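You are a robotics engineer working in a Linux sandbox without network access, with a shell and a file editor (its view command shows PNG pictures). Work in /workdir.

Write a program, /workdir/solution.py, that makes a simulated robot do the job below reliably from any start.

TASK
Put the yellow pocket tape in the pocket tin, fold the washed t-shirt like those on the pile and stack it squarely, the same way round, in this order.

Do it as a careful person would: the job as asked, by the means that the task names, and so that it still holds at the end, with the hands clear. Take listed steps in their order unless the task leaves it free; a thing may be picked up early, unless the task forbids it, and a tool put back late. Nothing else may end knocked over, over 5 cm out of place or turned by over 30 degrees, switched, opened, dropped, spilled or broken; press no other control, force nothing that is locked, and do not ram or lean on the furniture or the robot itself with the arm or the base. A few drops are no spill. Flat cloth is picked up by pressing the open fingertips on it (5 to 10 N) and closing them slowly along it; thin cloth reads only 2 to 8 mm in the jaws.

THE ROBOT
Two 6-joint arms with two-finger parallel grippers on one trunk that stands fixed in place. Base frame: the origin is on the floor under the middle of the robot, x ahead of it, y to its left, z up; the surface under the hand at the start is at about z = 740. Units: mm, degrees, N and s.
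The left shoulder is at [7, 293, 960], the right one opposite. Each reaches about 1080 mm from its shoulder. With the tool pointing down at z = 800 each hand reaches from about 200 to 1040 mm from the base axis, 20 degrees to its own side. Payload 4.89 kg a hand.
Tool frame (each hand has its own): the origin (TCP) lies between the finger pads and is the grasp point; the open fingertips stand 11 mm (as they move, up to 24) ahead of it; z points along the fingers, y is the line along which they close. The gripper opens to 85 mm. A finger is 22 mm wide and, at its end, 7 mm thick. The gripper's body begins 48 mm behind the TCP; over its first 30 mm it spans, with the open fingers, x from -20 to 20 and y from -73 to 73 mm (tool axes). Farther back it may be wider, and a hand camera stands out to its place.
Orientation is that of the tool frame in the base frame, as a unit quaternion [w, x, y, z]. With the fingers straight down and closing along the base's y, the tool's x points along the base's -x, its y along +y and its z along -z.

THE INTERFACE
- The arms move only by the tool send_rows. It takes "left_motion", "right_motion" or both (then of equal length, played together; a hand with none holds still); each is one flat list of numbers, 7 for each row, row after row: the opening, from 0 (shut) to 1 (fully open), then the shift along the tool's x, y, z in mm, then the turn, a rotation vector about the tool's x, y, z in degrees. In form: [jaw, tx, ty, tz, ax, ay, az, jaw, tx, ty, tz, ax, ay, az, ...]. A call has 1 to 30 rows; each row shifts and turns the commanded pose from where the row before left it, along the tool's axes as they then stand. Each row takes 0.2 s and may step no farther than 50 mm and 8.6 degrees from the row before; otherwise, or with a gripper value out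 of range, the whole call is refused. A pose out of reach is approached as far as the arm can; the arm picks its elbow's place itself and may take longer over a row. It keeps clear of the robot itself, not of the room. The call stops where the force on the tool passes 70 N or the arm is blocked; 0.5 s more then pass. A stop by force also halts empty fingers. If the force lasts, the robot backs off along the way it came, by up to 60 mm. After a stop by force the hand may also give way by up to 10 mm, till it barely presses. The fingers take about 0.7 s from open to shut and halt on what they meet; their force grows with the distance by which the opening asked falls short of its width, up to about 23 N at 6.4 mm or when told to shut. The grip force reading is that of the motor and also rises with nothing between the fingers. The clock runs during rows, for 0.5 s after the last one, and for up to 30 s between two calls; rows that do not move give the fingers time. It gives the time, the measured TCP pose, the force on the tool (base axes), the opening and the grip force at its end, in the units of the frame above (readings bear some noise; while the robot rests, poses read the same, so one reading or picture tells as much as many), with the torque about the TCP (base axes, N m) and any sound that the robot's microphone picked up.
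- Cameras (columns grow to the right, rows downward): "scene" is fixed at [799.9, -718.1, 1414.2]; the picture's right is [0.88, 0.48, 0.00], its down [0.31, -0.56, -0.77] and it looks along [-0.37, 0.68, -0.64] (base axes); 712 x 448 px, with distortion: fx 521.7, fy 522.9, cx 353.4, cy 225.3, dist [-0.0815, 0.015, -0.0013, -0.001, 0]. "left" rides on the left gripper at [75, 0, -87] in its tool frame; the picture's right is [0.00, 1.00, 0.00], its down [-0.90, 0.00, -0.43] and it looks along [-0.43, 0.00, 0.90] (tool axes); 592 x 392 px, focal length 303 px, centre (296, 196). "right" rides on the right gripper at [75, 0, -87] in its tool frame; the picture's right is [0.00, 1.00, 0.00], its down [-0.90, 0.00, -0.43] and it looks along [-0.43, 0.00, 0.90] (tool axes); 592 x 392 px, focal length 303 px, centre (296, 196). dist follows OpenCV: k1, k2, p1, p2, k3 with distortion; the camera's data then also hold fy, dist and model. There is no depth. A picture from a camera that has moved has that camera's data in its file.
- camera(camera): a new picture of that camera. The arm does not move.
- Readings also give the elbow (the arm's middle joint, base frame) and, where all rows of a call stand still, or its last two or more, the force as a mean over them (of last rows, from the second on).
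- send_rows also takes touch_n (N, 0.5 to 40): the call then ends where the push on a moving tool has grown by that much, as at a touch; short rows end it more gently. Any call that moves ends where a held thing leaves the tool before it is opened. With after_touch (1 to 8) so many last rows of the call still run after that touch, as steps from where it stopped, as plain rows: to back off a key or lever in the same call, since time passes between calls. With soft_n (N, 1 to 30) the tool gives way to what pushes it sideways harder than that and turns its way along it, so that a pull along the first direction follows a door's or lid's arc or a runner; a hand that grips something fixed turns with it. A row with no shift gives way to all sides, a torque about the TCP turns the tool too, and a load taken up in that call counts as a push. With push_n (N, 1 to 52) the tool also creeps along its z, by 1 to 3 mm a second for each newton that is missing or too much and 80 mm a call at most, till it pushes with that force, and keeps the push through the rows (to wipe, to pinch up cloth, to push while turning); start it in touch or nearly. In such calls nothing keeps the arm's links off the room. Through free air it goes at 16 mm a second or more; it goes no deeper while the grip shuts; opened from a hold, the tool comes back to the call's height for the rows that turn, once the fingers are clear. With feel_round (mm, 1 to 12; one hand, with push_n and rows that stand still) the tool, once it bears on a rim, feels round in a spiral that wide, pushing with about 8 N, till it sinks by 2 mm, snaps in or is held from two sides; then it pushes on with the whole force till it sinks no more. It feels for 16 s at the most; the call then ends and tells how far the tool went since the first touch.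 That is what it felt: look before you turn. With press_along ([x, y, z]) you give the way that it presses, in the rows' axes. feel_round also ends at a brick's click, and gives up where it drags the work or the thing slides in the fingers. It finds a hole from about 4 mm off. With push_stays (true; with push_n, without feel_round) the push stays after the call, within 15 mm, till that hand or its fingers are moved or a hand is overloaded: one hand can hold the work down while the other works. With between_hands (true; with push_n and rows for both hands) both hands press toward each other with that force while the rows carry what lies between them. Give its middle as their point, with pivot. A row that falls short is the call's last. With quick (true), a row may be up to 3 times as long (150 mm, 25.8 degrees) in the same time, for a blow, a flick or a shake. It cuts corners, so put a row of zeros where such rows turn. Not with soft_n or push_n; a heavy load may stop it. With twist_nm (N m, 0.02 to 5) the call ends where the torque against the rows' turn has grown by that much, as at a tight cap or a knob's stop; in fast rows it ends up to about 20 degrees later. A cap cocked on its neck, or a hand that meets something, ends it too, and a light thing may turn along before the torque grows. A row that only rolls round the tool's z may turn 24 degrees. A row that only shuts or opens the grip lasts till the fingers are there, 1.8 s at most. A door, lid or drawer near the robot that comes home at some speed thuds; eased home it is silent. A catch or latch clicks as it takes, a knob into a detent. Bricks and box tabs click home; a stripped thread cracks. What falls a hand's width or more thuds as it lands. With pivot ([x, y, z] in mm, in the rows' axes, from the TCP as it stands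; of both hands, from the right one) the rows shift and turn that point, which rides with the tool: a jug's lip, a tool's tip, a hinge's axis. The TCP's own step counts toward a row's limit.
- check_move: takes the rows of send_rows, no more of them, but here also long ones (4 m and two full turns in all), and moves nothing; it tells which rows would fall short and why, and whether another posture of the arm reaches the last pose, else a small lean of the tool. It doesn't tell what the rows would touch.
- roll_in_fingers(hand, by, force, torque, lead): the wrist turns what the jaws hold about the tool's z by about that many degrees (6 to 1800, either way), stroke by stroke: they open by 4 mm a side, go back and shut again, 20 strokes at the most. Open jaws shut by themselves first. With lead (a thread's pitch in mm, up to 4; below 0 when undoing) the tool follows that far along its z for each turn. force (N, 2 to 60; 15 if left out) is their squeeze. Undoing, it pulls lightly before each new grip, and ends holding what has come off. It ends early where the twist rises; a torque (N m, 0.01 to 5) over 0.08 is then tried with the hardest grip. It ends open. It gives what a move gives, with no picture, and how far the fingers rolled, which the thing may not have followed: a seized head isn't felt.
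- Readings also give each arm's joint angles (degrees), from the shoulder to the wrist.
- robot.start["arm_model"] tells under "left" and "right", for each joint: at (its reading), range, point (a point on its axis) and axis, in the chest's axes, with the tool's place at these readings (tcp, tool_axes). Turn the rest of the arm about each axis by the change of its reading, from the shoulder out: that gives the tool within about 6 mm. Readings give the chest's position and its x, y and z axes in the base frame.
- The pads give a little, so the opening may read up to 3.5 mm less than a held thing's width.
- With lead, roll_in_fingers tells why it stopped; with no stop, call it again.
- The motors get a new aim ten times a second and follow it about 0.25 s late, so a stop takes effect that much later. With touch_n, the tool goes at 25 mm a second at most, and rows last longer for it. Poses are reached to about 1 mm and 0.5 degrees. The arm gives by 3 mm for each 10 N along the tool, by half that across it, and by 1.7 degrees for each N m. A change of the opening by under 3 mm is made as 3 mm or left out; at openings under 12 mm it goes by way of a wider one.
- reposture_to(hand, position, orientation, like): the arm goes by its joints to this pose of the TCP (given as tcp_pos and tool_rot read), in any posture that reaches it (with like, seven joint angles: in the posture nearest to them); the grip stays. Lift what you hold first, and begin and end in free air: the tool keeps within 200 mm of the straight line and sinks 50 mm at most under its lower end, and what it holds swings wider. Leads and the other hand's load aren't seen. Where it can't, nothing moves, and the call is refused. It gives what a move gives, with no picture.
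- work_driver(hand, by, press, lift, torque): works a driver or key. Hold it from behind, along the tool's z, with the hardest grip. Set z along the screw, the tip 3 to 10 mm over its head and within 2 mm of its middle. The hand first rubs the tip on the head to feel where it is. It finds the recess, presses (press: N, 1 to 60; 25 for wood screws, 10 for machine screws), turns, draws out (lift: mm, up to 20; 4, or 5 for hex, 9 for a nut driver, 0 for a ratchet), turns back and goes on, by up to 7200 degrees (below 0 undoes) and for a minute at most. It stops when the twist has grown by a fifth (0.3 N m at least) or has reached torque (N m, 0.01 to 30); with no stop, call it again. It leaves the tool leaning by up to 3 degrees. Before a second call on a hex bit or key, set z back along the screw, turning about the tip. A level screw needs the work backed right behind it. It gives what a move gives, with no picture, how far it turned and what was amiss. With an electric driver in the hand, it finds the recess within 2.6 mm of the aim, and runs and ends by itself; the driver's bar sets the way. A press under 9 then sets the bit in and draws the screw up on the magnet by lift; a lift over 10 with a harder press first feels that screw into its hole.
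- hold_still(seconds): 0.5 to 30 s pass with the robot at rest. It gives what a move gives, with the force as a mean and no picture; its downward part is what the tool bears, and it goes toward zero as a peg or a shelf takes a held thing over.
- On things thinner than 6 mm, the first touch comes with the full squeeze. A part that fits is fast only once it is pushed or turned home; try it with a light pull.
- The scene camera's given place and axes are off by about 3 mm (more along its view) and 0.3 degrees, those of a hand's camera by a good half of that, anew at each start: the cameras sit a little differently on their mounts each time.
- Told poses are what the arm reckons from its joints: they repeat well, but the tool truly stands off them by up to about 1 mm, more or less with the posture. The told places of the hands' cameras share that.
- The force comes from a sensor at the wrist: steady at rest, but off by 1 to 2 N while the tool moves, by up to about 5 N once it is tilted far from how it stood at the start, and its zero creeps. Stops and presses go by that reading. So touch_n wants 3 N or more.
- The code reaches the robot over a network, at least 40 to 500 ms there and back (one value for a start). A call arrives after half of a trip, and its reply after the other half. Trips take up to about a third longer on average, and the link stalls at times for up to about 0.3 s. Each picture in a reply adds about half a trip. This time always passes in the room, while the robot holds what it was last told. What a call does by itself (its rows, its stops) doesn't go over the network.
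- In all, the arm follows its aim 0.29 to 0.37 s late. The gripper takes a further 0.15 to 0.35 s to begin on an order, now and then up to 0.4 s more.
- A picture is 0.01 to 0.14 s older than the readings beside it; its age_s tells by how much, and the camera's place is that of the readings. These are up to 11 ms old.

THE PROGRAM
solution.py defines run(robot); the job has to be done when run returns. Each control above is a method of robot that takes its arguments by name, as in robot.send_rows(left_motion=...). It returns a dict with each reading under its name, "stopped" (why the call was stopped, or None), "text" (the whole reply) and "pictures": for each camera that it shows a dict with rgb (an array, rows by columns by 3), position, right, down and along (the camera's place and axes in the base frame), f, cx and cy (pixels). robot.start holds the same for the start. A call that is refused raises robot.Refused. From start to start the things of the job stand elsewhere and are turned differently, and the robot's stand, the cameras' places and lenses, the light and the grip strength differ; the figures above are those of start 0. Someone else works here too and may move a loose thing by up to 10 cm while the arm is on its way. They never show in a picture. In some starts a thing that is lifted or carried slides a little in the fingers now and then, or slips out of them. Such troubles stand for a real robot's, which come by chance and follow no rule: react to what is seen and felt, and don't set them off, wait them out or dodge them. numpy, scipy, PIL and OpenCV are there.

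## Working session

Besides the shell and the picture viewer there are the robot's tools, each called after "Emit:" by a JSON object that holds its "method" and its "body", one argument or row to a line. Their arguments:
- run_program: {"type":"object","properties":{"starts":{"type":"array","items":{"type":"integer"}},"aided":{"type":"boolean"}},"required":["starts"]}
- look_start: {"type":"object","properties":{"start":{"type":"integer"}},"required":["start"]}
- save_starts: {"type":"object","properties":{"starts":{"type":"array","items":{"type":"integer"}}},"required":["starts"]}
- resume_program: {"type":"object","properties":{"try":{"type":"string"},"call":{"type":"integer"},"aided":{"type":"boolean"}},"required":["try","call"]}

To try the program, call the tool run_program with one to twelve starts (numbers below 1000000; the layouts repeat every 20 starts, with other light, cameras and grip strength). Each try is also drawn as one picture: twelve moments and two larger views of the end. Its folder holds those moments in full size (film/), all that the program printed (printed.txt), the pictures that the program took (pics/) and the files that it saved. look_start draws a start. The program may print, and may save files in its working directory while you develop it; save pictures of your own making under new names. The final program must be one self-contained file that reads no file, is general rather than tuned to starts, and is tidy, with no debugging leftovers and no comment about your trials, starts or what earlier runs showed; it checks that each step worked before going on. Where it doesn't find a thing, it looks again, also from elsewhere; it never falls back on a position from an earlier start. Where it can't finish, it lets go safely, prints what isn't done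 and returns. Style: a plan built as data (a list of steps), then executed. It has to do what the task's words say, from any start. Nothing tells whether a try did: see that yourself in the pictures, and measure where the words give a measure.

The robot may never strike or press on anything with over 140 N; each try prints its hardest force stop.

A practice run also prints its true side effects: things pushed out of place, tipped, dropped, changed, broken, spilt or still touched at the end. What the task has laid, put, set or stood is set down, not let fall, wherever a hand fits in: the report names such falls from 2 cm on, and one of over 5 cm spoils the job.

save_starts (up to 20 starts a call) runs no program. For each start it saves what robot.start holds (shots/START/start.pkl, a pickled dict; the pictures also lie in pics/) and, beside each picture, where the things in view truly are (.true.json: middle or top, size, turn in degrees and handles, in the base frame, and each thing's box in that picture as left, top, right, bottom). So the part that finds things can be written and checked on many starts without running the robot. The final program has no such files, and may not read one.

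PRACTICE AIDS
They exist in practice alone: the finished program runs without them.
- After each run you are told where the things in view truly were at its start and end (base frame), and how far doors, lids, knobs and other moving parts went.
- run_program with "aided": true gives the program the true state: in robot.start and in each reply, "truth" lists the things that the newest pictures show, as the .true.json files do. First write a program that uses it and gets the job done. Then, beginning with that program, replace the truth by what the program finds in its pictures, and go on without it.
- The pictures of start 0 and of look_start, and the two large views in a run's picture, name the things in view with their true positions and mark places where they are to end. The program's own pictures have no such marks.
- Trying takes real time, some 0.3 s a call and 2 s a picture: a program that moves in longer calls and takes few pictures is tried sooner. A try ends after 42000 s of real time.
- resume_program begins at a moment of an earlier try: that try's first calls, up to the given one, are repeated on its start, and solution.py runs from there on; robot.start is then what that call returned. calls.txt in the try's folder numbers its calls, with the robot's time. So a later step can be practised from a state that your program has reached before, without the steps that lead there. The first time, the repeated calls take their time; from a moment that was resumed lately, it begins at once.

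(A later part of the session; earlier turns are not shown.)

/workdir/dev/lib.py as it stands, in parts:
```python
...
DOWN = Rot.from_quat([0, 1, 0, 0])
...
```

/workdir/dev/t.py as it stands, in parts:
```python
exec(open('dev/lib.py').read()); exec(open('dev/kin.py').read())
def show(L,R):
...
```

Emit:
{"method": "run_program", "body": {
  "starts": [0,1,2,3,4,5,6,7,8,9,10,11],
  "aided": true
}}

```text
start 0: the program ran to its end; ended at 4 s after 3 calls; force stops 0; side effects: none; picture: runs/006_start0/film.png
truly, at the start (base frame, mm): yellow pocket tape middle [393.0, -2.0, 753.0], turned -92.0 degrees; pocket tin top [586.0, 75.0, 743.0], turned -58.0 degrees; washed orange crew t-shirt middle [605.0, -340.0, 742.0], its own corners (two of the hem, then the upper outer ends) [[238.0, -91.0, 742.0], [238.0, -589.0, 742.0], [788.0, -702.0, 741.0], [787.0, 22.0, 741.0]], the middle of its top edge [919.0, -340.0, 742.0], 100% lying open; pocket tin middle [586.0, 75.0, 754.0], turned 32.0 degrees; folded orange crew t-shirt middle [518.0, -887.0, 789.0], turned -93.0 degrees
truly, at the end (base frame, mm): yellow pocket tape middle [393.0, -2.0, 753.0], turned -92.0 degrees; pocket tin top [586.0, 75.0, 743.0], turned -58.0 degrees; washed orange crew t-shirt middle [605.0, -340.0, 742.0], its own corners (two of the hem, then the upper outer ends) [[238.0, -91.0, 742.0], [238.0, -589.0, 742.0], [788.0, -702.0, 741.0], [787.0, 22.0, 741.0]], the middle of its top edge [919.0, -340.0, 742.0], 100% lying open; folded orange crew t-shirt middle [518.0, -887.0, 789.0], turned -93.0 degrees
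PILE [(280.0, -547.0, 789.0, -93.0, [286.0, 372.0, 20.0])]

start 1: the program ran to its end; ended at 4 s after 3 calls; force stops 0; side effects: none; picture: runs/006_start1/film.png
truly, at the start (base frame, mm): yellow pocket tape middle [288.0, 157.0, 753.0], turned -133.0 degrees; pocket tin top [535.0, 206.0, 743.0], turned -91.0 degrees; washed orange crew t-shirt middle [605.0, -190.0, 742.0], its own corners (two of the hem, then the upper outer ends) [[238.0, 59.0, 742.0], [238.0, -439.0, 742.0], [787.0, -552.0, 741.0], [787.0, 172.0, 741.0]], the middle of its top edge [918.0, -190.0, 742.0], 100% lying open; pocket tin middle [535.0, 206.0, 754.0], turned -1.0 degrees
truly, at the end (base frame, mm): yellow pocket tape middle [288.0, 157.0, 753.0], turned -133.0 degrees; pocket tin top [535.0, 206.0, 743.0], turned -91.0 degrees; washed orange crew t-shirt middle [605.0, -190.0, 742.0], its own corners (two of the hem, then the upper outer ends) [[238.0, 59.0, 742.0], [238.0, -439.0, 742.0], [787.0, -552.0, 741.0], [787.0, 172.0, 741.0]], the middle of its top edge [918.0, -190.0, 742.0], 100% lying open; folded orange crew t-shirt middle [458.0, -738.0, 789.0], turned -106.0 degrees
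PILE [(220.0, -548.0, 789.0, -106.0, [286.0, 372.0, 20.0])]

start 2: the program ran to its end; ended at 4 s after 3 calls; force stops 0; side effects: none; picture: runs/006_start2/film.png
truly, at the start (base frame, mm): yellow pocket tape middle [413.0, 112.0, 753.0], turned -76.0 degrees; pocket tin top [571.0, 213.0, 743.0], turned -98.0 degrees; washed orange crew t-shirt middle [655.0, -240.0, 742.0], its own corners (two of the hem, then the upper outer ends) [[288.0, 9.0, 742.0], [288.0, -489.0, 742.0], [837.0, -602.0, 741.0], [837.0, 122.0, 741.0]], the middle of its top edge [968.0, -240.0, 742.0], 100% lying open; pocket tin middle [571.0, 213.0, 754.0], turned -8.0 degrees
truly, at the end (base frame, mm): yellow pocket tape middle [413.0, 112.0, 753.0], turned -76.0 degrees; pocket tin top [571.0, 213.0, 743.0], turned -98.0 degrees; washed orange crew t-shirt middle [655.0, -240.0, 742.0], its own corners (two of the hem, then the upper outer ends) [[288.0, 9.0, 742.0], [288.0, -489.0, 742.0], [837.0, -602.0, 741.0], [837.0, 122.0, 741.0]], the middle of its top edge [968.0, -240.0, 742.0], 100% lying open; folded orange crew t-shirt middle [561.0, -800.0, 789.0], turned -89.0 degrees
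PILE [(273.0, -560.0, 789.0, -89.0, [286.0, 372.0, 20.0])]

start 3: the program ran to its end; ended at 4 s after 3 calls; force stops 0; side effects: none; picture: runs/006_start3/film.png
truly, at the start (base frame, mm): yellow pocket tape middle [322.0, 275.0, 753.0], turned 62.0 degrees; pocket tin top [457.0, 156.0, 743.0], turned -64.0 degrees; washed orange crew t-shirt middle [605.0, -190.0, 742.0], its own corners (two of the hem, then the upper outer ends) [[238.0, 59.0, 742.0], [238.0, -439.0, 742.0], [788.0, -552.0, 741.0], [787.0, 172.0, 741.0]], the middle of its top edge [919.0, -190.0, 742.0], 100% lying open; pocket tin middle [457.0, 156.0, 754.0], turned 26.0 degrees
truly, at the end (base frame, mm): yellow pocket tape middle [322.0, 275.0, 753.0], turned 62.0 degrees; pocket tin top [457.0, 156.0, 743.0], turned -64.0 degrees; washed orange crew t-shirt middle [605.0, -190.0, 742.0], its own corners (two of the hem, then the upper outer ends) [[238.0, 59.0, 742.0], [238.0, -439.0, 742.0], [788.0, -552.0, 741.0], [787.0, 172.0, 741.0]], the middle of its top edge [919.0, -190.0, 742.0], 100% lying open; folded orange crew t-shirt middle [448.0, -759.0, 789.0], turned -101.0 degrees
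PILE [(210.0, -569.0, 789.0, -101.0, [286.0, 372.0, 20.0])]

start 4: the program ran to its end; ended at 4 s after 3 calls; force stops 0; side effects: none; picture: runs/006_start4/film.png
truly, at the start (base frame, mm): yellow pocket tape middle [400.0, 119.0, 753.0], turned 66.0 degrees; pocket tin top [659.0, 160.0, 743.0], turned -73.0 degrees; washed orange crew t-shirt middle [705.0, -290.0, 742.0], its own corners (two of the hem, then the upper outer ends) [[338.0, -41.0, 742.0], [338.0, -539.0, 742.0], [888.0, -652.0, 741.0], [887.0, 72.0, 741.0]], the middle of its top edge [1019.0, -290.0, 742.0], 100% lying open; pocket tin middle [659.0, 160.0, 754.0], turned 17.0 degrees
truly, at the end (base frame, mm): yellow pocket tape middle [400.0, 119.0, 753.0], turned 66.0 degrees; pocket tin top [659.0, 160.0, 743.0], turned -73.0 degrees; washed orange crew t-shirt middle [705.0, -290.0, 742.0], its own corners (two of the hem, then the upper outer ends) [[338.0, -41.0, 742.0], [338.0, -539.0, 742.0], [888.0, -652.0, 741.0], [887.0, 72.0, 741.0]], the middle of its top edge [1019.0, -290.0, 742.0], 100% lying open; folded orange crew t-shirt middle [541.0, -856.0, 789.0], turned -89.0 degrees
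PILE [(203.0, -566.0, 789.0, -89.0, [286.0, 372.0, 20.0])]

start 5: the program ran to its end; ended at 4 s after 3 calls; force stops 0; side effects: none; picture: runs/006_start5/film.png
truly, at the start (base frame, mm): yellow pocket tape middle [292.0, 149.0, 753.0], turned 56.0 degrees; pocket tin top [521.0, 225.0, 743.0], turned -98.0 degrees; washed orange crew t-shirt middle [605.0, -190.0, 742.0], its own corners (two of the hem, then the upper outer ends) [[238.0, 59.0, 742.0], [238.0, -439.0, 742.0], [787.0, -552.0, 741.0], [787.0, 172.0, 741.0]], the middle of its top edge [918.0, -190.0, 742.0], 100% lying open; pocket tin middle [521.0, 225.0, 754.0], turned -8.0 degrees
truly, at the end (base frame, mm): yellow pocket tape middle [292.0, 149.0, 753.0], turned 56.0 degrees; pocket tin top [521.0, 225.0, 743.0], turned -98.0 degrees; washed orange crew t-shirt middle [605.0, -190.0, 742.0], its own corners (two of the hem, then the upper outer ends) [[238.0, 59.0, 742.0], [238.0, -439.0, 742.0], [787.0, -552.0, 741.0], [787.0, 172.0, 741.0]], the middle of its top edge [918.0, -190.0, 742.0], 100% lying open; folded orange crew t-shirt middle [480.0, -746.0, 789.0], turned -106.0 degrees
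PILE [(242.0, -556.0, 789.0, -106.0, [286.0, 372.0, 20.0])]

start 6: the program ran to its end; ended at 3 s after 3 calls; force stops 0; side effects: none; picture: runs/006_start6/film.png
truly, at the start (base frame, mm): yellow pocket tape middle [337.0, 211.0, 753.0], turned 11.0 degrees; pocket tin top [566.0, 151.0, 743.0], turned -115.0 degrees; washed orange crew t-shirt middle [655.0, -240.0, 742.0], its own corners (two of the hem, then the upper outer ends) [[288.0, 9.0, 742.0], [288.0, -489.0, 742.0], [837.0, -602.0, 741.0], [837.0, 122.0, 741.0]], the middle of its top edge [968.0, -240.0, 742.0], 100% lying open; pocket tin middle [566.0, 151.0, 754.0], turned -25.0 degrees
truly, at the end (base frame, mm): yellow pocket tape middle [337.0, 211.0, 753.0], turned 11.0 degrees; pocket tin top [566.0, 151.0, 743.0], turned -115.0 degrees; washed orange crew t-shirt middle [655.0, -240.0, 742.0], its own corners (two of the hem, then the upper outer ends) [[288.0, 9.0, 742.0], [288.0, -489.0, 742.0], [837.0, -602.0, 741.0], [837.0, 122.0, 741.0]], the middle of its top edge [968.0, -240.0, 742.0], 100% lying open; folded orange crew t-shirt middle [587.0, -823.0, 789.0], turned -94.0 degrees
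PILE [(299.0, -583.0, 789.0, -94.0, [286.0, 372.0, 20.0])]

start 7: the program ran to its end; ended at 3 s after 3 calls; force stops 0; side effects: none; picture: runs/006_start7/film.png
truly, at the start (base frame, mm): yellow pocket tape middle [269.0, 178.0, 753.0], turned 36.0 degrees; pocket tin top [487.0, 229.0, 743.0], turned -126.0 degrees; washed orange crew t-shirt middle [605.0, -190.0, 742.0], its own corners (two of the hem, then the upper outer ends) [[238.0, 59.0, 742.0], [238.0, -439.0, 742.0], [788.0, -552.0, 741.0], [787.0, 172.0, 741.0]], the middle of its top edge [919.0, -190.0, 742.0], 100% lying open; pocket tin middle [487.0, 229.0, 754.0], turned -36.0 degrees
truly, at the end (base frame, mm): yellow pocket tape middle [269.0, 178.0, 753.0], turned 36.0 degrees; pocket tin top [487.0, 229.0, 743.0], turned -126.0 degrees; washed orange crew t-shirt middle [605.0, -190.0, 742.0], its own corners (two of the hem, then the upper outer ends) [[238.0, 59.0, 742.0], [238.0, -439.0, 742.0], [788.0, -552.0, 741.0], [787.0, 172.0, 741.0]], the middle of its top edge [919.0, -190.0, 742.0], 100% lying open; folded orange crew t-shirt middle [422.0, -690.0, 789.0], turned -85.0 degrees; folded orange crew t-shirt middle [431.0, -688.0, 769.0], turned -84.0 degrees
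PILE [(184.0, -500.0, 789.0, -85.0, [286.0, 372.0, 20.0]), (193.0, -498.0, 769.0, -84.0, [286.0, 372.0, 20.0])]

start 8: the program ran to its end; ended at 4 s after 3 calls; force stops 0; side effects: none; picture: runs/006_start8/film.png
truly, at the start (base frame, mm): yellow pocket tape middle [401.0, 55.0, 753.0], turned 9.0 degrees; pocket tin top [571.0, 31.0, 743.0], turned -101.0 degrees; washed orange crew t-shirt middle [705.0, -290.0, 742.0], its own corners (two of the hem, then the upper outer ends) [[338.0, -41.0, 742.0], [338.0, -539.0, 742.0], [888.0, -652.0, 741.0], [887.0, 72.0, 741.0]], the middle of its top edge [1019.0, -290.0, 742.0], 100% lying open; pocket tin middle [571.0, 31.0, 754.0], turned -11.0 degrees
truly, at the end (base frame, mm): yellow pocket tape middle [401.0, 55.0, 753.0], turned 9.0 degrees; pocket tin top [571.0, 31.0, 743.0], turned -101.0 degrees; washed orange crew t-shirt middle [705.0, -290.0, 742.0], its own corners (two of the hem, then the upper outer ends) [[338.0, -41.0, 742.0], [338.0, -539.0, 742.0], [888.0, -652.0, 741.0], [887.0, 72.0, 741.0]], the middle of its top edge [1019.0, -290.0, 742.0], 100% lying open; folded orange crew t-shirt middle [584.0, -806.0, 789.0], turned -90.0 degrees; folded orange crew t-shirt middle [593.0, -810.0, 769.0], turned -89.0 degrees
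PILE [(246.0, -516.0, 789.0, -90.0, [286.0, 372.0, 20.0]), (255.0, -520.0, 769.0, -89.0, [286.0, 372.0, 20.0])]

start 9: the program ran to its end; ended at 4 s after 3 calls; force stops 0; side effects: none; picture: runs/006_start9/film.png
truly, at the start (base frame, mm): yellow pocket tape middle [428.0, 325.0, 753.0], turned -164.0 degrees; pocket tin top [513.0, 187.0, 743.0], turned -107.0 degrees; washed orange crew t-shirt middle [705.0, -140.0, 742.0], its own corners (two of the hem, then the upper outer ends) [[338.0, 109.0, 742.0], [338.0, -389.0, 742.0], [888.0, -502.0, 741.0], [887.0, 222.0, 741.0]], the middle of its top edge [1019.0, -140.0, 742.0], 100% lying open; pocket tin middle [513.0, 187.0, 754.0], turned -17.0 degrees
truly, at the end (base frame, mm): yellow pocket tape middle [428.0, 325.0, 753.0], turned -164.0 degrees; pocket tin top [513.0, 187.0, 743.0], turned -107.0 degrees; washed orange crew t-shirt middle [705.0, -140.0, 742.0], its own corners (two of the hem, then the upper outer ends) [[338.0, 109.0, 742.0], [338.0, -389.0, 742.0], [888.0, -502.0, 741.0], [887.0, 222.0, 741.0]], the middle of its top edge [1019.0, -140.0, 742.0], 100% lying open; folded orange crew t-shirt middle [558.0, -677.0, 789.0], turned -98.0 degrees; folded orange crew t-shirt middle [567.0, -691.0, 769.0], turned -97.0 degrees
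PILE [(220.0, -537.0, 789.0, -98.0, [286.0, 372.0, 20.0]), (229.0, -551.0, 769.0, -97.0, [286.0, 372.0, 20.0])]

start 10: the program ran to its end; ended at 5 s after 3 calls; force stops 0; side effects: none; picture: runs/006_start10/film.png
truly, at the start (base frame, mm): yellow pocket tape middle [383.0, 127.0, 753.0], turned -125.0 degrees; pocket tin top [539.0, 259.0, 743.0], turned -118.0 degrees; washed orange crew t-shirt middle [655.0, -240.0, 742.0], its own corners (two of the hem, then the upper outer ends) [[288.0, 9.0, 742.0], [288.0, -489.0, 742.0], [837.0, -602.0, 741.0], [837.0, 122.0, 741.0]], the middle of its top edge [968.0, -240.0, 742.0], 100% lying open; pocket tin middle [539.0, 259.0, 754.0], turned -28.0 degrees
truly, at the end (base frame, mm): yellow pocket tape middle [383.0, 127.0, 753.0], turned -125.0 degrees; pocket tin top [539.0, 259.0, 743.0], turned -118.0 degrees; washed orange crew t-shirt middle [655.0, -240.0, 742.0], its own corners (two of the hem, then the upper outer ends) [[288.0, 9.0, 742.0], [288.0, -489.0, 742.0], [837.0, -602.0, 741.0], [837.0, 122.0, 741.0]], the middle of its top edge [968.0, -240.0, 742.0], 100% lying open; folded orange crew t-shirt middle [541.0, -810.0, 789.0], turned -101.0 degrees
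PILE [(253.0, -570.0, 789.0, -101.0, [286.0, 372.0, 20.0])]

start 11: the program ran to its end; ended at 4 s after 3 calls; force stops 0; side effects: none; picture: runs/006_start11/film.png
truly, at the start (base frame, mm): yellow pocket tape middle [518.0, 168.0, 753.0], turned -75.0 degrees; pocket tin top [662.0, 255.0, 743.0], turned -122.0 degrees; washed orange crew t-shirt middle [755.0, -190.0, 742.0], its own corners (two of the hem, then the upper outer ends) [[388.0, 59.0, 742.0], [388.0, -439.0, 742.0], [937.0, -552.0, 741.0], [937.0, 172.0, 741.0]], the middle of its top edge [1068.0, -190.0, 742.0], 100% lying open; pocket tin middle [662.0, 255.0, 754.0], turned -32.0 degrees
truly, at the end (base frame, mm): yellow pocket tape middle [518.0, 168.0, 753.0], turned -75.0 degrees; pocket tin top [662.0, 255.0, 743.0], turned -122.0 degrees; washed orange crew t-shirt middle [755.0, -190.0, 742.0], its own corners (two of the hem, then the upper outer ends) [[388.0, 59.0, 742.0], [388.0, -439.0, 742.0], [937.0, -552.0, 741.0], [937.0, 172.0, 741.0]], the middle of its top edge [1068.0, -190.0, 742.0], 100% lying open; folded orange crew t-shirt middle [651.0, -755.0, 789.0], turned -79.0 degrees
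PILE [(263.0, -565.0, 789.0, -79.0, [286.0, 372.0, 20.0])]
```

```bash
cd /workdir; for i in 0 1 2 3 4 5 6 7 8 9 10 11; do stat -c "%y %n" runs/006_start$i/printed.txt; done | cut -c12-19,36-; ls runs/006_start0
cat > dev/ortho.py <<'E'
import numpy as np, cv2, json
def load(f):
    d=json.load(open(f.replace('.png','.json'))); d={k:(np.array(v) if isinstance(v,list) else v) for k,v in d.items()}
    d['rgb']=cv2.imread(f)[...,::-1].copy(); return d
def project(c,P):
    v=P-c['position']; z=v@c['along']; z=np.where(z>1,z,1e-3); x=v@c['right']/z; y=v@c['down']/z
    if 'dist' in c:
        k1,k2,p1,p2,k3=c['dist']; r=x*x+y*y; g=1+k1*r+k2*r*r+k3*r**3
        x,y=x*g+2*p1*x*y+p2*(r+2*x*x), y*g+p1*(r+2*y*y)+2*p2*x*y
    return np.stack([c['f']*x+c['cx']-0.5,c.get('fy',c['f'])*y+c['cy']-0.5],-1)
def ortho(c,z,x0,x1,y0,y1,res=2.0,grid=100):
    """up = +x, left = +y"""
    X,Y=np.meshgrid(np.arange(x1,x0,-res),np.arange(y1,y0,-res),indexing='ij')
    uv=project(c,np.stack([X,Y,np.full_like(X,z)],-1)).astype(np.float32)
    im=cv2.remap(c['rgb'][...,::-1].copy(),uv[...,0],uv[...,1],cv2.INTER_CUBIC)
    px=lambda x,y:(int(round((y1-y)/res)),int(round((x1-x)/res)))
    if grid:
        for x in range(int(np.ceil(x0/grid))*grid,int(x1),grid):
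            cv2.putText(im,str(x),(0,px(x,0)[1]+4),0,0.4,(0,255,0),1)
            for y in range(int(np.ceil(y0/grid))*grid,int(y1),grid): cv2.drawMarker(im,px(x,y),(0,255,0),0,5)
        for y in range(int(np.ceil(y0/grid))*grid,int(y1),grid): cv2.putText(im,str(y),(px(0,y)[0]-15,12),0,0.4,(0,255,0),1)
    return im,px
E
python3 - <<'E'
import sys; sys.path.insert(0,'dev')
from ortho import *
a=ortho(load('runs/002_start0/pics/012_right.png'),742,100,1100,-1000,300,1.4)[0]
b=ortho(load('start0/pics/000_left.png'),742,100,1100,-700,600,1.4)[0]
cv2.imwrite('dev/a.png',np.hstack([b,a]))
E
```

```text
12:10:18 runs/006_start0/printed.txt
12:10:20 runs/006_start1/printed.txt
12:10:18 runs/006_start2/printed.txt
12:10:58 runs/006_start3/printed.txt
12:10:58 runs/006_start4/printed.txt
12:10:18 runs/006_start5/printed.txt
12:10:17 runs/006_start6/printed.txt
12:10:54 runs/006_start7/printed.txt
12:10:53 runs/006_start8/printed.txt
12:10:19 runs/006_start9/printed.txt
12:10:59 runs/006_start10/printed.txt
12:10:58 runs/006_start11/printed.txt
calls.txt
film
film.png
pics
printed.txt
solution.py
views.pkl
```

View /workdir/dev/a.png

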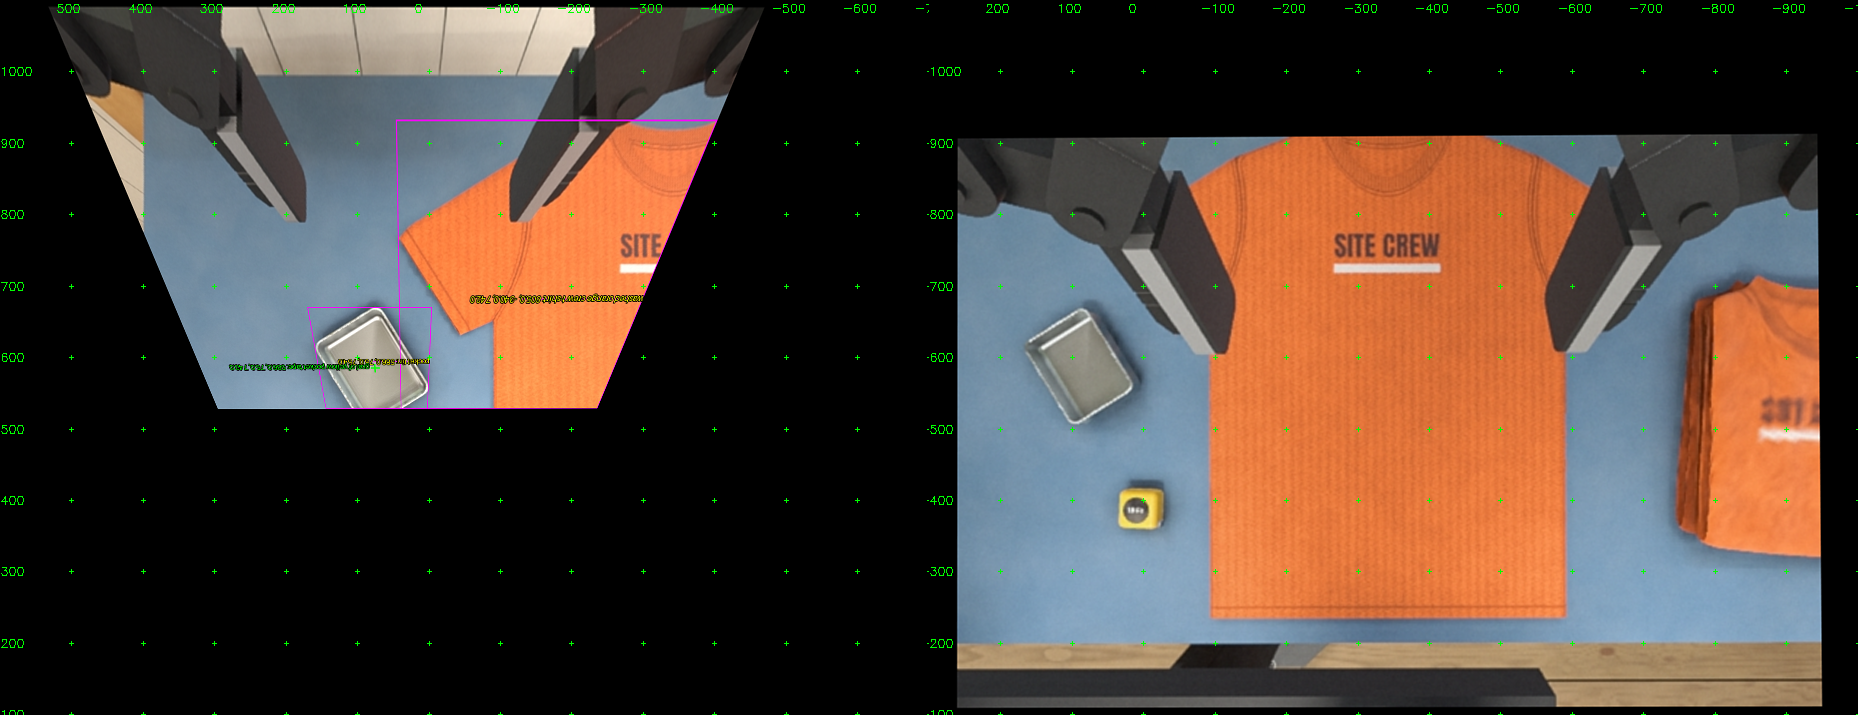

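```bash
cd /workdir; cat > dev/kin.py <<'E'

# ---- arm model (vectorised over poses)
UP = np.array([0, 0, 1.0])
RADII = np.array([60, 60, 50, 55, 38, 40, 40, 42, 22, 18, 24.0])
def skeleton(hand, p, M):
    m = np.array([1, 1 if hand == 'right' else -1, 1.0])
    base = np.array([60, -420, 960.0]); T = np.atleast_2d(p) * m - base
    M = M.reshape(-1, 3, 3)
    x, y, z = (M[:, :, k] * m for k in range(3))
    W = T - 242 * z
    rad = np.hypot(W[:, 0], W[:, 1])
    q1 = np.arctan2(W[:, 1], W[:, 0]) - np.arcsin(np.minimum(1, 134 / rad))
    a = np.stack([np.cos(q1), np.sin(q1), 0 * q1], 1); l = np.cross(UP, a)
    e = np.cross(z, l); sing = np.linalg.norm(e, axis=1); e /= sing[:, None]
    V = W - 100 * e; rho, h = (V * a).sum(1), V[:, 2]; D = np.hypot(rho, h)
    up = (np.arctan2(h, rho) + np.arccos(np.clip((425 ** 2 + D ** 2 - 392 ** 2) / (2 * 425 * D), -1, 1)))[:, None]
    E = 425 * (np.cos(up) * a + np.sin(up) * UP); O = 0 * a
    caps = [(O - 100 * UP, O + 20 * UP), (38 * l, 158 * l), (138 * l, E + 138 * l), (E + 27 * l, E + 147 * l),
            (E + 7 * l, V - 127 * l), (V - 147 * l, V - 7 * l), (V - 10 * e, W + 10 * e), (W - 20 * z, T - 90 * z),
            (T - 60 * z - 45 * y, T - 60 * z + 45 * y), (T - 60 * z, T + 10 * z), (T - 100 * z - 50 * x, T - 95 * z + 78 * x)]
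    C = (np.array(caps) + base) * m          # capsule, end, pose, xyz
    q6 = np.degrees(np.arctan2((np.cross(-e, x) * z).sum(1), (-e * x).sum(1)))
    return C.transpose(2, 0, 1, 3), np.minimum(816.5 - D, np.minimum(D - 150, rad - 150)), q6, sing

def gaps(A, B):
    t = np.linspace(0, 1, 9)[:, None]
    P = A[:, :, None, 0] + t * (A[:, :, None, 1] - A[:, :, None, 0])       # pose, cap, t, 3
    d = (B[:, :, 1] - B[:, :, 0])[:, None, None]
    v = P[:, :, :, None] - B[:, None, None, :, 0]
    u = np.clip((v * d).sum(-1) / (d * d).sum(-1), 0, 1)
    return (np.linalg.norm(v - u[..., None] * d, axis=-1).min(2) - RADII[:, None] - RADII).min((1, 2))

def margins(pl, Ml, pr, Mr):
    a, b = skeleton('left', pl, Ml), skeleton('right', pr, Mr)
    return np.stack([gaps(a[0], b[0]), a[1], b[1]], 1), a[2], b[2]

def grip_rot(theta, pitch, roll, flip=False):
    """closing across a line of direction theta; fingertips pitched along it (+ = forward), rolled to its left (+)"""
    theta, pitch, roll = np.broadcast_arrays(theta, pitch, roll)
    R = Rot.from_euler('ZXY', np.stack([theta, roll, -pitch], -1), degrees=True)
    return R * Rot.from_euler('z', 180 if flip else 0, degrees=True) * DOWN
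def unit(deg):
    a = np.radians(deg); return np.stack([np.cos(a), np.sin(a), 0 * a], -1)
E
cat > dev/layouts.py <<'E'
import json,numpy as np
PILE={0:(518,-887,-93),1:(458,-738,-106),2:(561,-800,-89),3:(448,-759,-101),4:(541,-856,-89),5:(480,-746,-106),6:(587,-823,-94),7:(422,-690,-85),8:(584,-806,-90),9:(558,-677,-98),10:(541,-810,-101),11:(651,-755,-79)}
def layout(i):
    T={}
    for c in ['scene','left','right']:
        for t in json.load(open(f'/workdir/shots/{i}/pics/000_{c}.true.json'))['things']:
            if 'centre' in t: T[t['name'].split()[0]]=t
    cx,cy=T['washed']['centre'][:2]; hem=cx-367
    p=PILE.get(i,(hem+280,cy-510,-90))
    return dict(hem=hem,cy=cy,tin=(*T['pocket']['centre'][:2],T['pocket']['yaw']),pile=(p[0],p[1],p[2]+90))
E
cat > dev/opt.py <<'E'
exec(open('dev/lib.py').read()); exec(open('dev/kin.py').read()); exec(open('dev/layouts.py').read())
from scipy.optimize import minimize
def rect(c,ang,a,b):
    u,n=unit(ang)[:2],unit(ang+90)[:2]; return np.array([c+i*a/2*u+j*b/2*n for i,j in((1,1),(-1,1),(-1,-1),(1,-1))])
def sep(P,Q):
    best=-1e9
    for A,B in((P,Q),(Q,P)):
        for k in range(4):
            d=A[(k+1)%4]-A[k]; n=np.array([d[1],-d[0]])/np.linalg.norm(d); best=max(best,((B-A[k])@n).min())
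    return best
def keys(v,L):
    x,y,th,pL,pR=v[:5]; r=v[5:13].reshape(4,2); mid=v[13:16]
    c=np.array([x,y,0]); n=unit(th+90)
    c0=np.array([L['hem']+333,L['cy']+143,0])
    K=np.array([[*c0[:2],0,0,0,0],[*(c0+c+111*n)[:2]/2+mid[:2],230,th/2+mid[2],*r[0]],[*(c+111*n)[:2],545,th,*r[1]],[*(c-143*n)[:2],286,th,*r[2]],[*(c+143*n)[:2],25,th,*r[3]]])
    t=np.array([0,.25,.5,1,1.5,2,2.5,3,3.5,4]); K=np.stack([np.interp(t,np.arange(5),K[:,k]) for k in range(6)],1)
    C=K[:,:3]+[0,0,746]; C[:,2]=np.maximum(C[:,2],766); u=unit(K[:,3])
    return C-303*u,grip_rot(K[:,3],pL,K[:,4],FLIP).as_matrix(),C+302*u,grip_rot(K[:,3],pR,K[:,5]).as_matrix()
def report(v,L):
    m,ql,qr=margins(*keys(v,L)); x,y,th=v[:3]
    S=rect(np.array([x,y]),th,690,290)
    room=[sep(S,rect(np.array(L['tin'][:2]),L['tin'][2],130,100)),sep(S,rect(np.array(L['pile'][:2]),L['pile'][2],385,305)),S[:,0].min()-L['hem']+35,L['hem']+762-S[:,0].max()]
    c=np.array([x,y,766]); n=unit(th+90)
    mc=margins(c+113*n,grip_rot(th+90,v[16],0,True).as_matrix(),c-113*n,grip_rot(th+90,v[17],0).as_matrix())[0]
    return m,np.array(room),mc,ql,qr
def cost(v,L):
    m,room,mc,ql,qr=report(v,L)
    pen=lambda a,t:(np.maximum(0,t-a)**2).sum()
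    return pen(m,30)+pen(mc,30)+pen(room,25)+0.1*(v[3:5]**2).sum()+0.02*(v[5:13]**2).sum()+0.002*(v[13:15]**2).sum()+.02*v[15]**2+0.1*(v[16:]**2).sum()
import sys
FLIP=sys.argv[1]=='1'
for i in [0,17,8,4,12,19,11,13,1,6,15]:
    L=layout(i); best=None
    for th in (-25,-55):
        v=np.r_[L['hem']+380,L['cy']+50,th,0,15,np.zeros(13)]
        t=time.time(); r=minimize(cost,v,args=(L,),method='BFGS',options=dict(maxiter=60,eps=0.05))
        if best is None or r.fun<best.fun: best=r
    v=best.x; m,room,mc,ql,qr=report(v,L)
    print(i,L['hem'],L['cy'],'cost %.0f'%best.fun,np.round(v[:5]-[L['hem'],L['cy'],0,0,0]),'roll',np.round(v[5:13]),'mid',np.round(v[13:16]),'xp',np.round(v[16:]),'\n    m',np.round(m.min(0)),m.argmin(0),'room',np.round(room),'cross',np.round(mc[0]),'q6',np.round(ql[[0,5,7,9]]),'%.1fs'%(time.time()-t))
E
python3 dev/opt.py 1 > dev/o1.txt & python3 dev/opt.py 0 > dev/o0.txt; wait; cat dev/o1.txt; echo; cat dev/o0.txt
```

```text
0 238.0 -340.0 cost 34 [270.  28. -64. -15.   9.] roll [ 2.  4.  3. 11. -0. -0. -0. -0.] mid [ 4.  1. -2.] xp [-2. -0.] 
    m [29. 30. 66.] [0 5 5] room [ 24.  49.  25. 212.] cross [81. 47. 80.] q6 [-126.  153.  173.  148.] 6.6s
17 338.0 -340.0 cost 233 [361. 125. -28. -21.  29.] roll [ -7.  -1. -33.  62.  -2.   0.  -0.   8.] mid [-0.  2. -6.] xp [-0. -0.] 
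    m [28. 29. 29.] [0 5 5] room [ 25. 228.  24.  28.] cross [ 78.  50. 332.] q6 [-135.  157. -161.  178.] 4.4s
8 338.0 -290.0 cost 347 [362.   9. -24.  36.  31.] roll [  2.   2.  -0.  63. -15.  11.  -0.  -1.] mid [16. 14. -3.] xp [-12.  -0.] 
    m [ 27. 199.  29.] [0 5 5] room [ 24. 164.  23.  26.] cross [ 99.  29. 332.] q6 [-125. -166. -143. -169.] 8.7s
4 338.0 -290.0 cost 228 [314.  55. -52.  39.  19.] roll [  3.   2.  -0.  30.   3.  -6.  -0. -13.] mid [-3.  3. -0.] xp [3. 3.] 
    m [ 27. 186.  30.] [0 8 5] room [ 24. 103.  23. 123.] cross [ 77.  29. 240.] q6 [-125.  147.  173.  144.] 8.4s
12 288.0 -290.0 cost 57 [334.  15. -46. -12.  14.] roll [-0. -7.  2. 33.  1. -0. -0. -4.] mid [ 0. -8. -3.] xp [-0. -0.] 
    m [29. 30. 30.] [0 5 5] room [25. 25. 24. 83.] cross [ 78.  35. 221.] q6 [-131.  167. -171.  163.] 5.0s
19 288.0 -240.0 cost 71 [356. -56. -34.   3.  13.] roll [ 4.  3.  0. 49. -4.  2. -0. -3.] mid [-11. -19.   6.] xp [-3. -0.] 
    m [31. 75. 30.] [7 5 5] room [25. 38. 24. 40.] cross [ 84.  29. 256.] q6 [-129. -178. -157.  179.] 6.1s
11 388.0 -190.0 cost 383 [291.   8. -59.  17.  49.] roll [-19.   5.  -0.  18.   1.   3.   0. -16.] mid [-32. -34. -20.] xp [ 2. 11.] 
    m [ 29. 107.  22.] [0 5 0] room [ 25.  31.  24. 169.] cross [ 95.  29. 243.] q6 [-137.  132.  155.  130.] 3.7s
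13 338.0 -140.0 cost 1763 [432. -26. -55.   2.  36.] roll [-0.  2.  8. 57. -0. -0. -0. 22.] mid [-20.  -6.  -6.] xp [37. 12.] 
    m [48. 32. 28.] [0 5 0] room [ -1.  10. 152.  15.] cross [ 28.  10. 333.] q6 [-141.  138.  156.  135.] 4.6s
1 238.0 -190.0 cost 24 [339.   8. -44.  -1.   8.] roll [-7.  4. -0. 29. -0. -0. -0. -0.] mid [-10.  -7.   1.] xp [-0. -0.] 
    m [ 79. 131.  30.] [0 5 5] room [ 24. 126.  25.  74.] cross [ 78. 136. 200.] q6 [-130.  160. -170.  156.] 6.1s
6 288.0 -240.0 cost 21 [296. -40. -58.  -1.   7.] roll [ 7.  1. -0. 22. -0. -0. -0. -0.] mid [-14. -17.  15.] xp [ 0. -0.] 
    m [32. 65. 30.] [2 5 3] room [ 25.  25.  25. 159.] cross [ 77.  34. 169.] q6 [-130.  150.  174.  147.] 8.1s
15 288.0 -140.0 cost 43 [360.  58. -85.   6.  19.] roll [-0. -1.  6. 10. -0. -0. -0. -0.] mid [5. 5. 7.] xp [-0. -0.] 
    m [87. 33. 29.] [0 5 5] room [ 31.  59. 219. 227.] cross [ 54.  70. 314.] q6 [-136.   98.  102.   98.] 5.6s

0 238.0 -340.0 cost 34 [270.  28. -64. -15.   9.] roll [ 2.  4.  3. 11. -0. -0. -0. -0.] mid [ 4.  1. -2.] xp [-2. -0.] 
    m [29. 30. 66.] [0 5 5] room [ 24.  49.  25. 212.] cross [81. 47. 80.] q6 [ 54. -27.  -7. -32.] 6.5s
17 338.0 -340.0 cost 233 [361. 125. -28. -21.  29.] roll [ -6.  -0. -34.  61.  -2.   1.  -0.   8.] mid [ 2.  3. -7.] xp [ 0. -0.] 
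    m [28. 29. 29.] [0 5 5] room [ 25. 227.  23.  29.] cross [ 77.  50. 332.] q6 [ 45. -24.  19.  -2.] 4.2s
8 338.0 -290.0 cost 347 [362.   9. -24.  36.  31.] roll [  2.   2.  -0.  63. -15.  11.  -0.  -1.] mid [16. 14. -3.] xp [-12.  -0.] 
    m [ 27. 199.  29.] [0 5 5] room [ 24. 164.  23.  26.] cross [ 99.  29. 332.] q6 [55. 14. 37. 11.] 8.1s
4 338.0 -290.0 cost 228 [314.  55. -52.  39.  19.] roll [  3.   2.  -0.  30.   3.  -6.  -0. -13.] mid [-3.  3. -0.] xp [3. 3.] 
    m [ 27. 186.  30.] [0 8 5] room [ 24. 103.  23. 123.] cross [ 77.  29. 240.] q6 [ 55. -33.  -7. -36.] 5.0s
12 288.0 -290.0 cost 57 [334.  15. -46. -12.  14.] roll [-0. -7.  2. 33.  1. -0. -0. -4.] mid [ 0. -8. -3.] xp [-0. -0.] 
    m [29. 30. 30.] [0 5 5] room [25. 25. 24. 83.] cross [ 78.  35. 221.] q6 [ 49. -13.   9. -17.] 4.5s
19 288.0 -240.0 cost 72 [355. -57. -35.   1.  12.] roll [ 4.  5. -0. 50. -5.  0. -0.  1.] mid [-17. -18.   7.] xp [-4. -0.] 
    m [30. 68. 30.] [7 5 5] room [25. 36. 24. 40.] cross [ 86.  29. 255.] q6 [50.  1. 23. -2.] 6.8s
11 388.0 -190.0 cost 383 [291.   8. -59.  17.  49.] roll [-19.   5.  -0.  18.   1.   3.   0. -16.] mid [-32. -34. -20.] xp [ 2. 11.] 
    m [ 29. 107.  22.] [0 5 0] room [ 25.  31.  24. 169.] cross [ 95.  29. 243.] q6 [ 43. -48. -25. -50.] 3.7s
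13 338.0 -140.0 cost 1763 [432. -26. -55.   2.  36.] roll [-0.  2.  8. 57. -0. -0. -0. 22.] mid [-20.  -6.  -6.] xp [37. 12.] 
    m [48. 32. 28.] [0 5 0] room [ -1.  10. 152.  15.] cross [ 28.  10. 333.] q6 [ 39. -42. -24. -45.] 3.9s
1 238.0 -190.0 cost 24 [339.   8. -44.  -1.   8.] roll [-7.  4. -0. 29. -0. -0. -0. -0.] mid [-10.  -7.   1.] xp [-0. -0.] 
    m [ 79. 131.  30.] [0 5 5] room [ 24. 126.  25.  74.] cross [ 78. 136. 200.] q6 [ 50. -20.  10. -24.] 5.7s
6 288.0 -240.0 cost 21 [296. -40. -58.  -1.   7.] roll [ 7.  1. -0. 22. -0. -0. -0. -0.] mid [-14. -17.  15.] xp [ 0. -0.] 
    m [31. 65. 30.] [2 5 3] room [ 25.  25.  25. 159.] cross [ 77.  34. 169.] q6 [ 50. -30.  -6. -33.] 10.4s
15 288.0 -140.0 cost 43 [360.  58. -85.   6.  19.] roll [-0. -1.  6. 10. -0. -0. -0. -0.] mid [5. 5. 7.] xp [-0. -0.] 
    m [87. 33. 29.] [0 5 5] room [ 31.  59. 219. 227.] cross [ 54.  70. 314.] q6 [ 44. -82. -78. -82.] 6.1s
```

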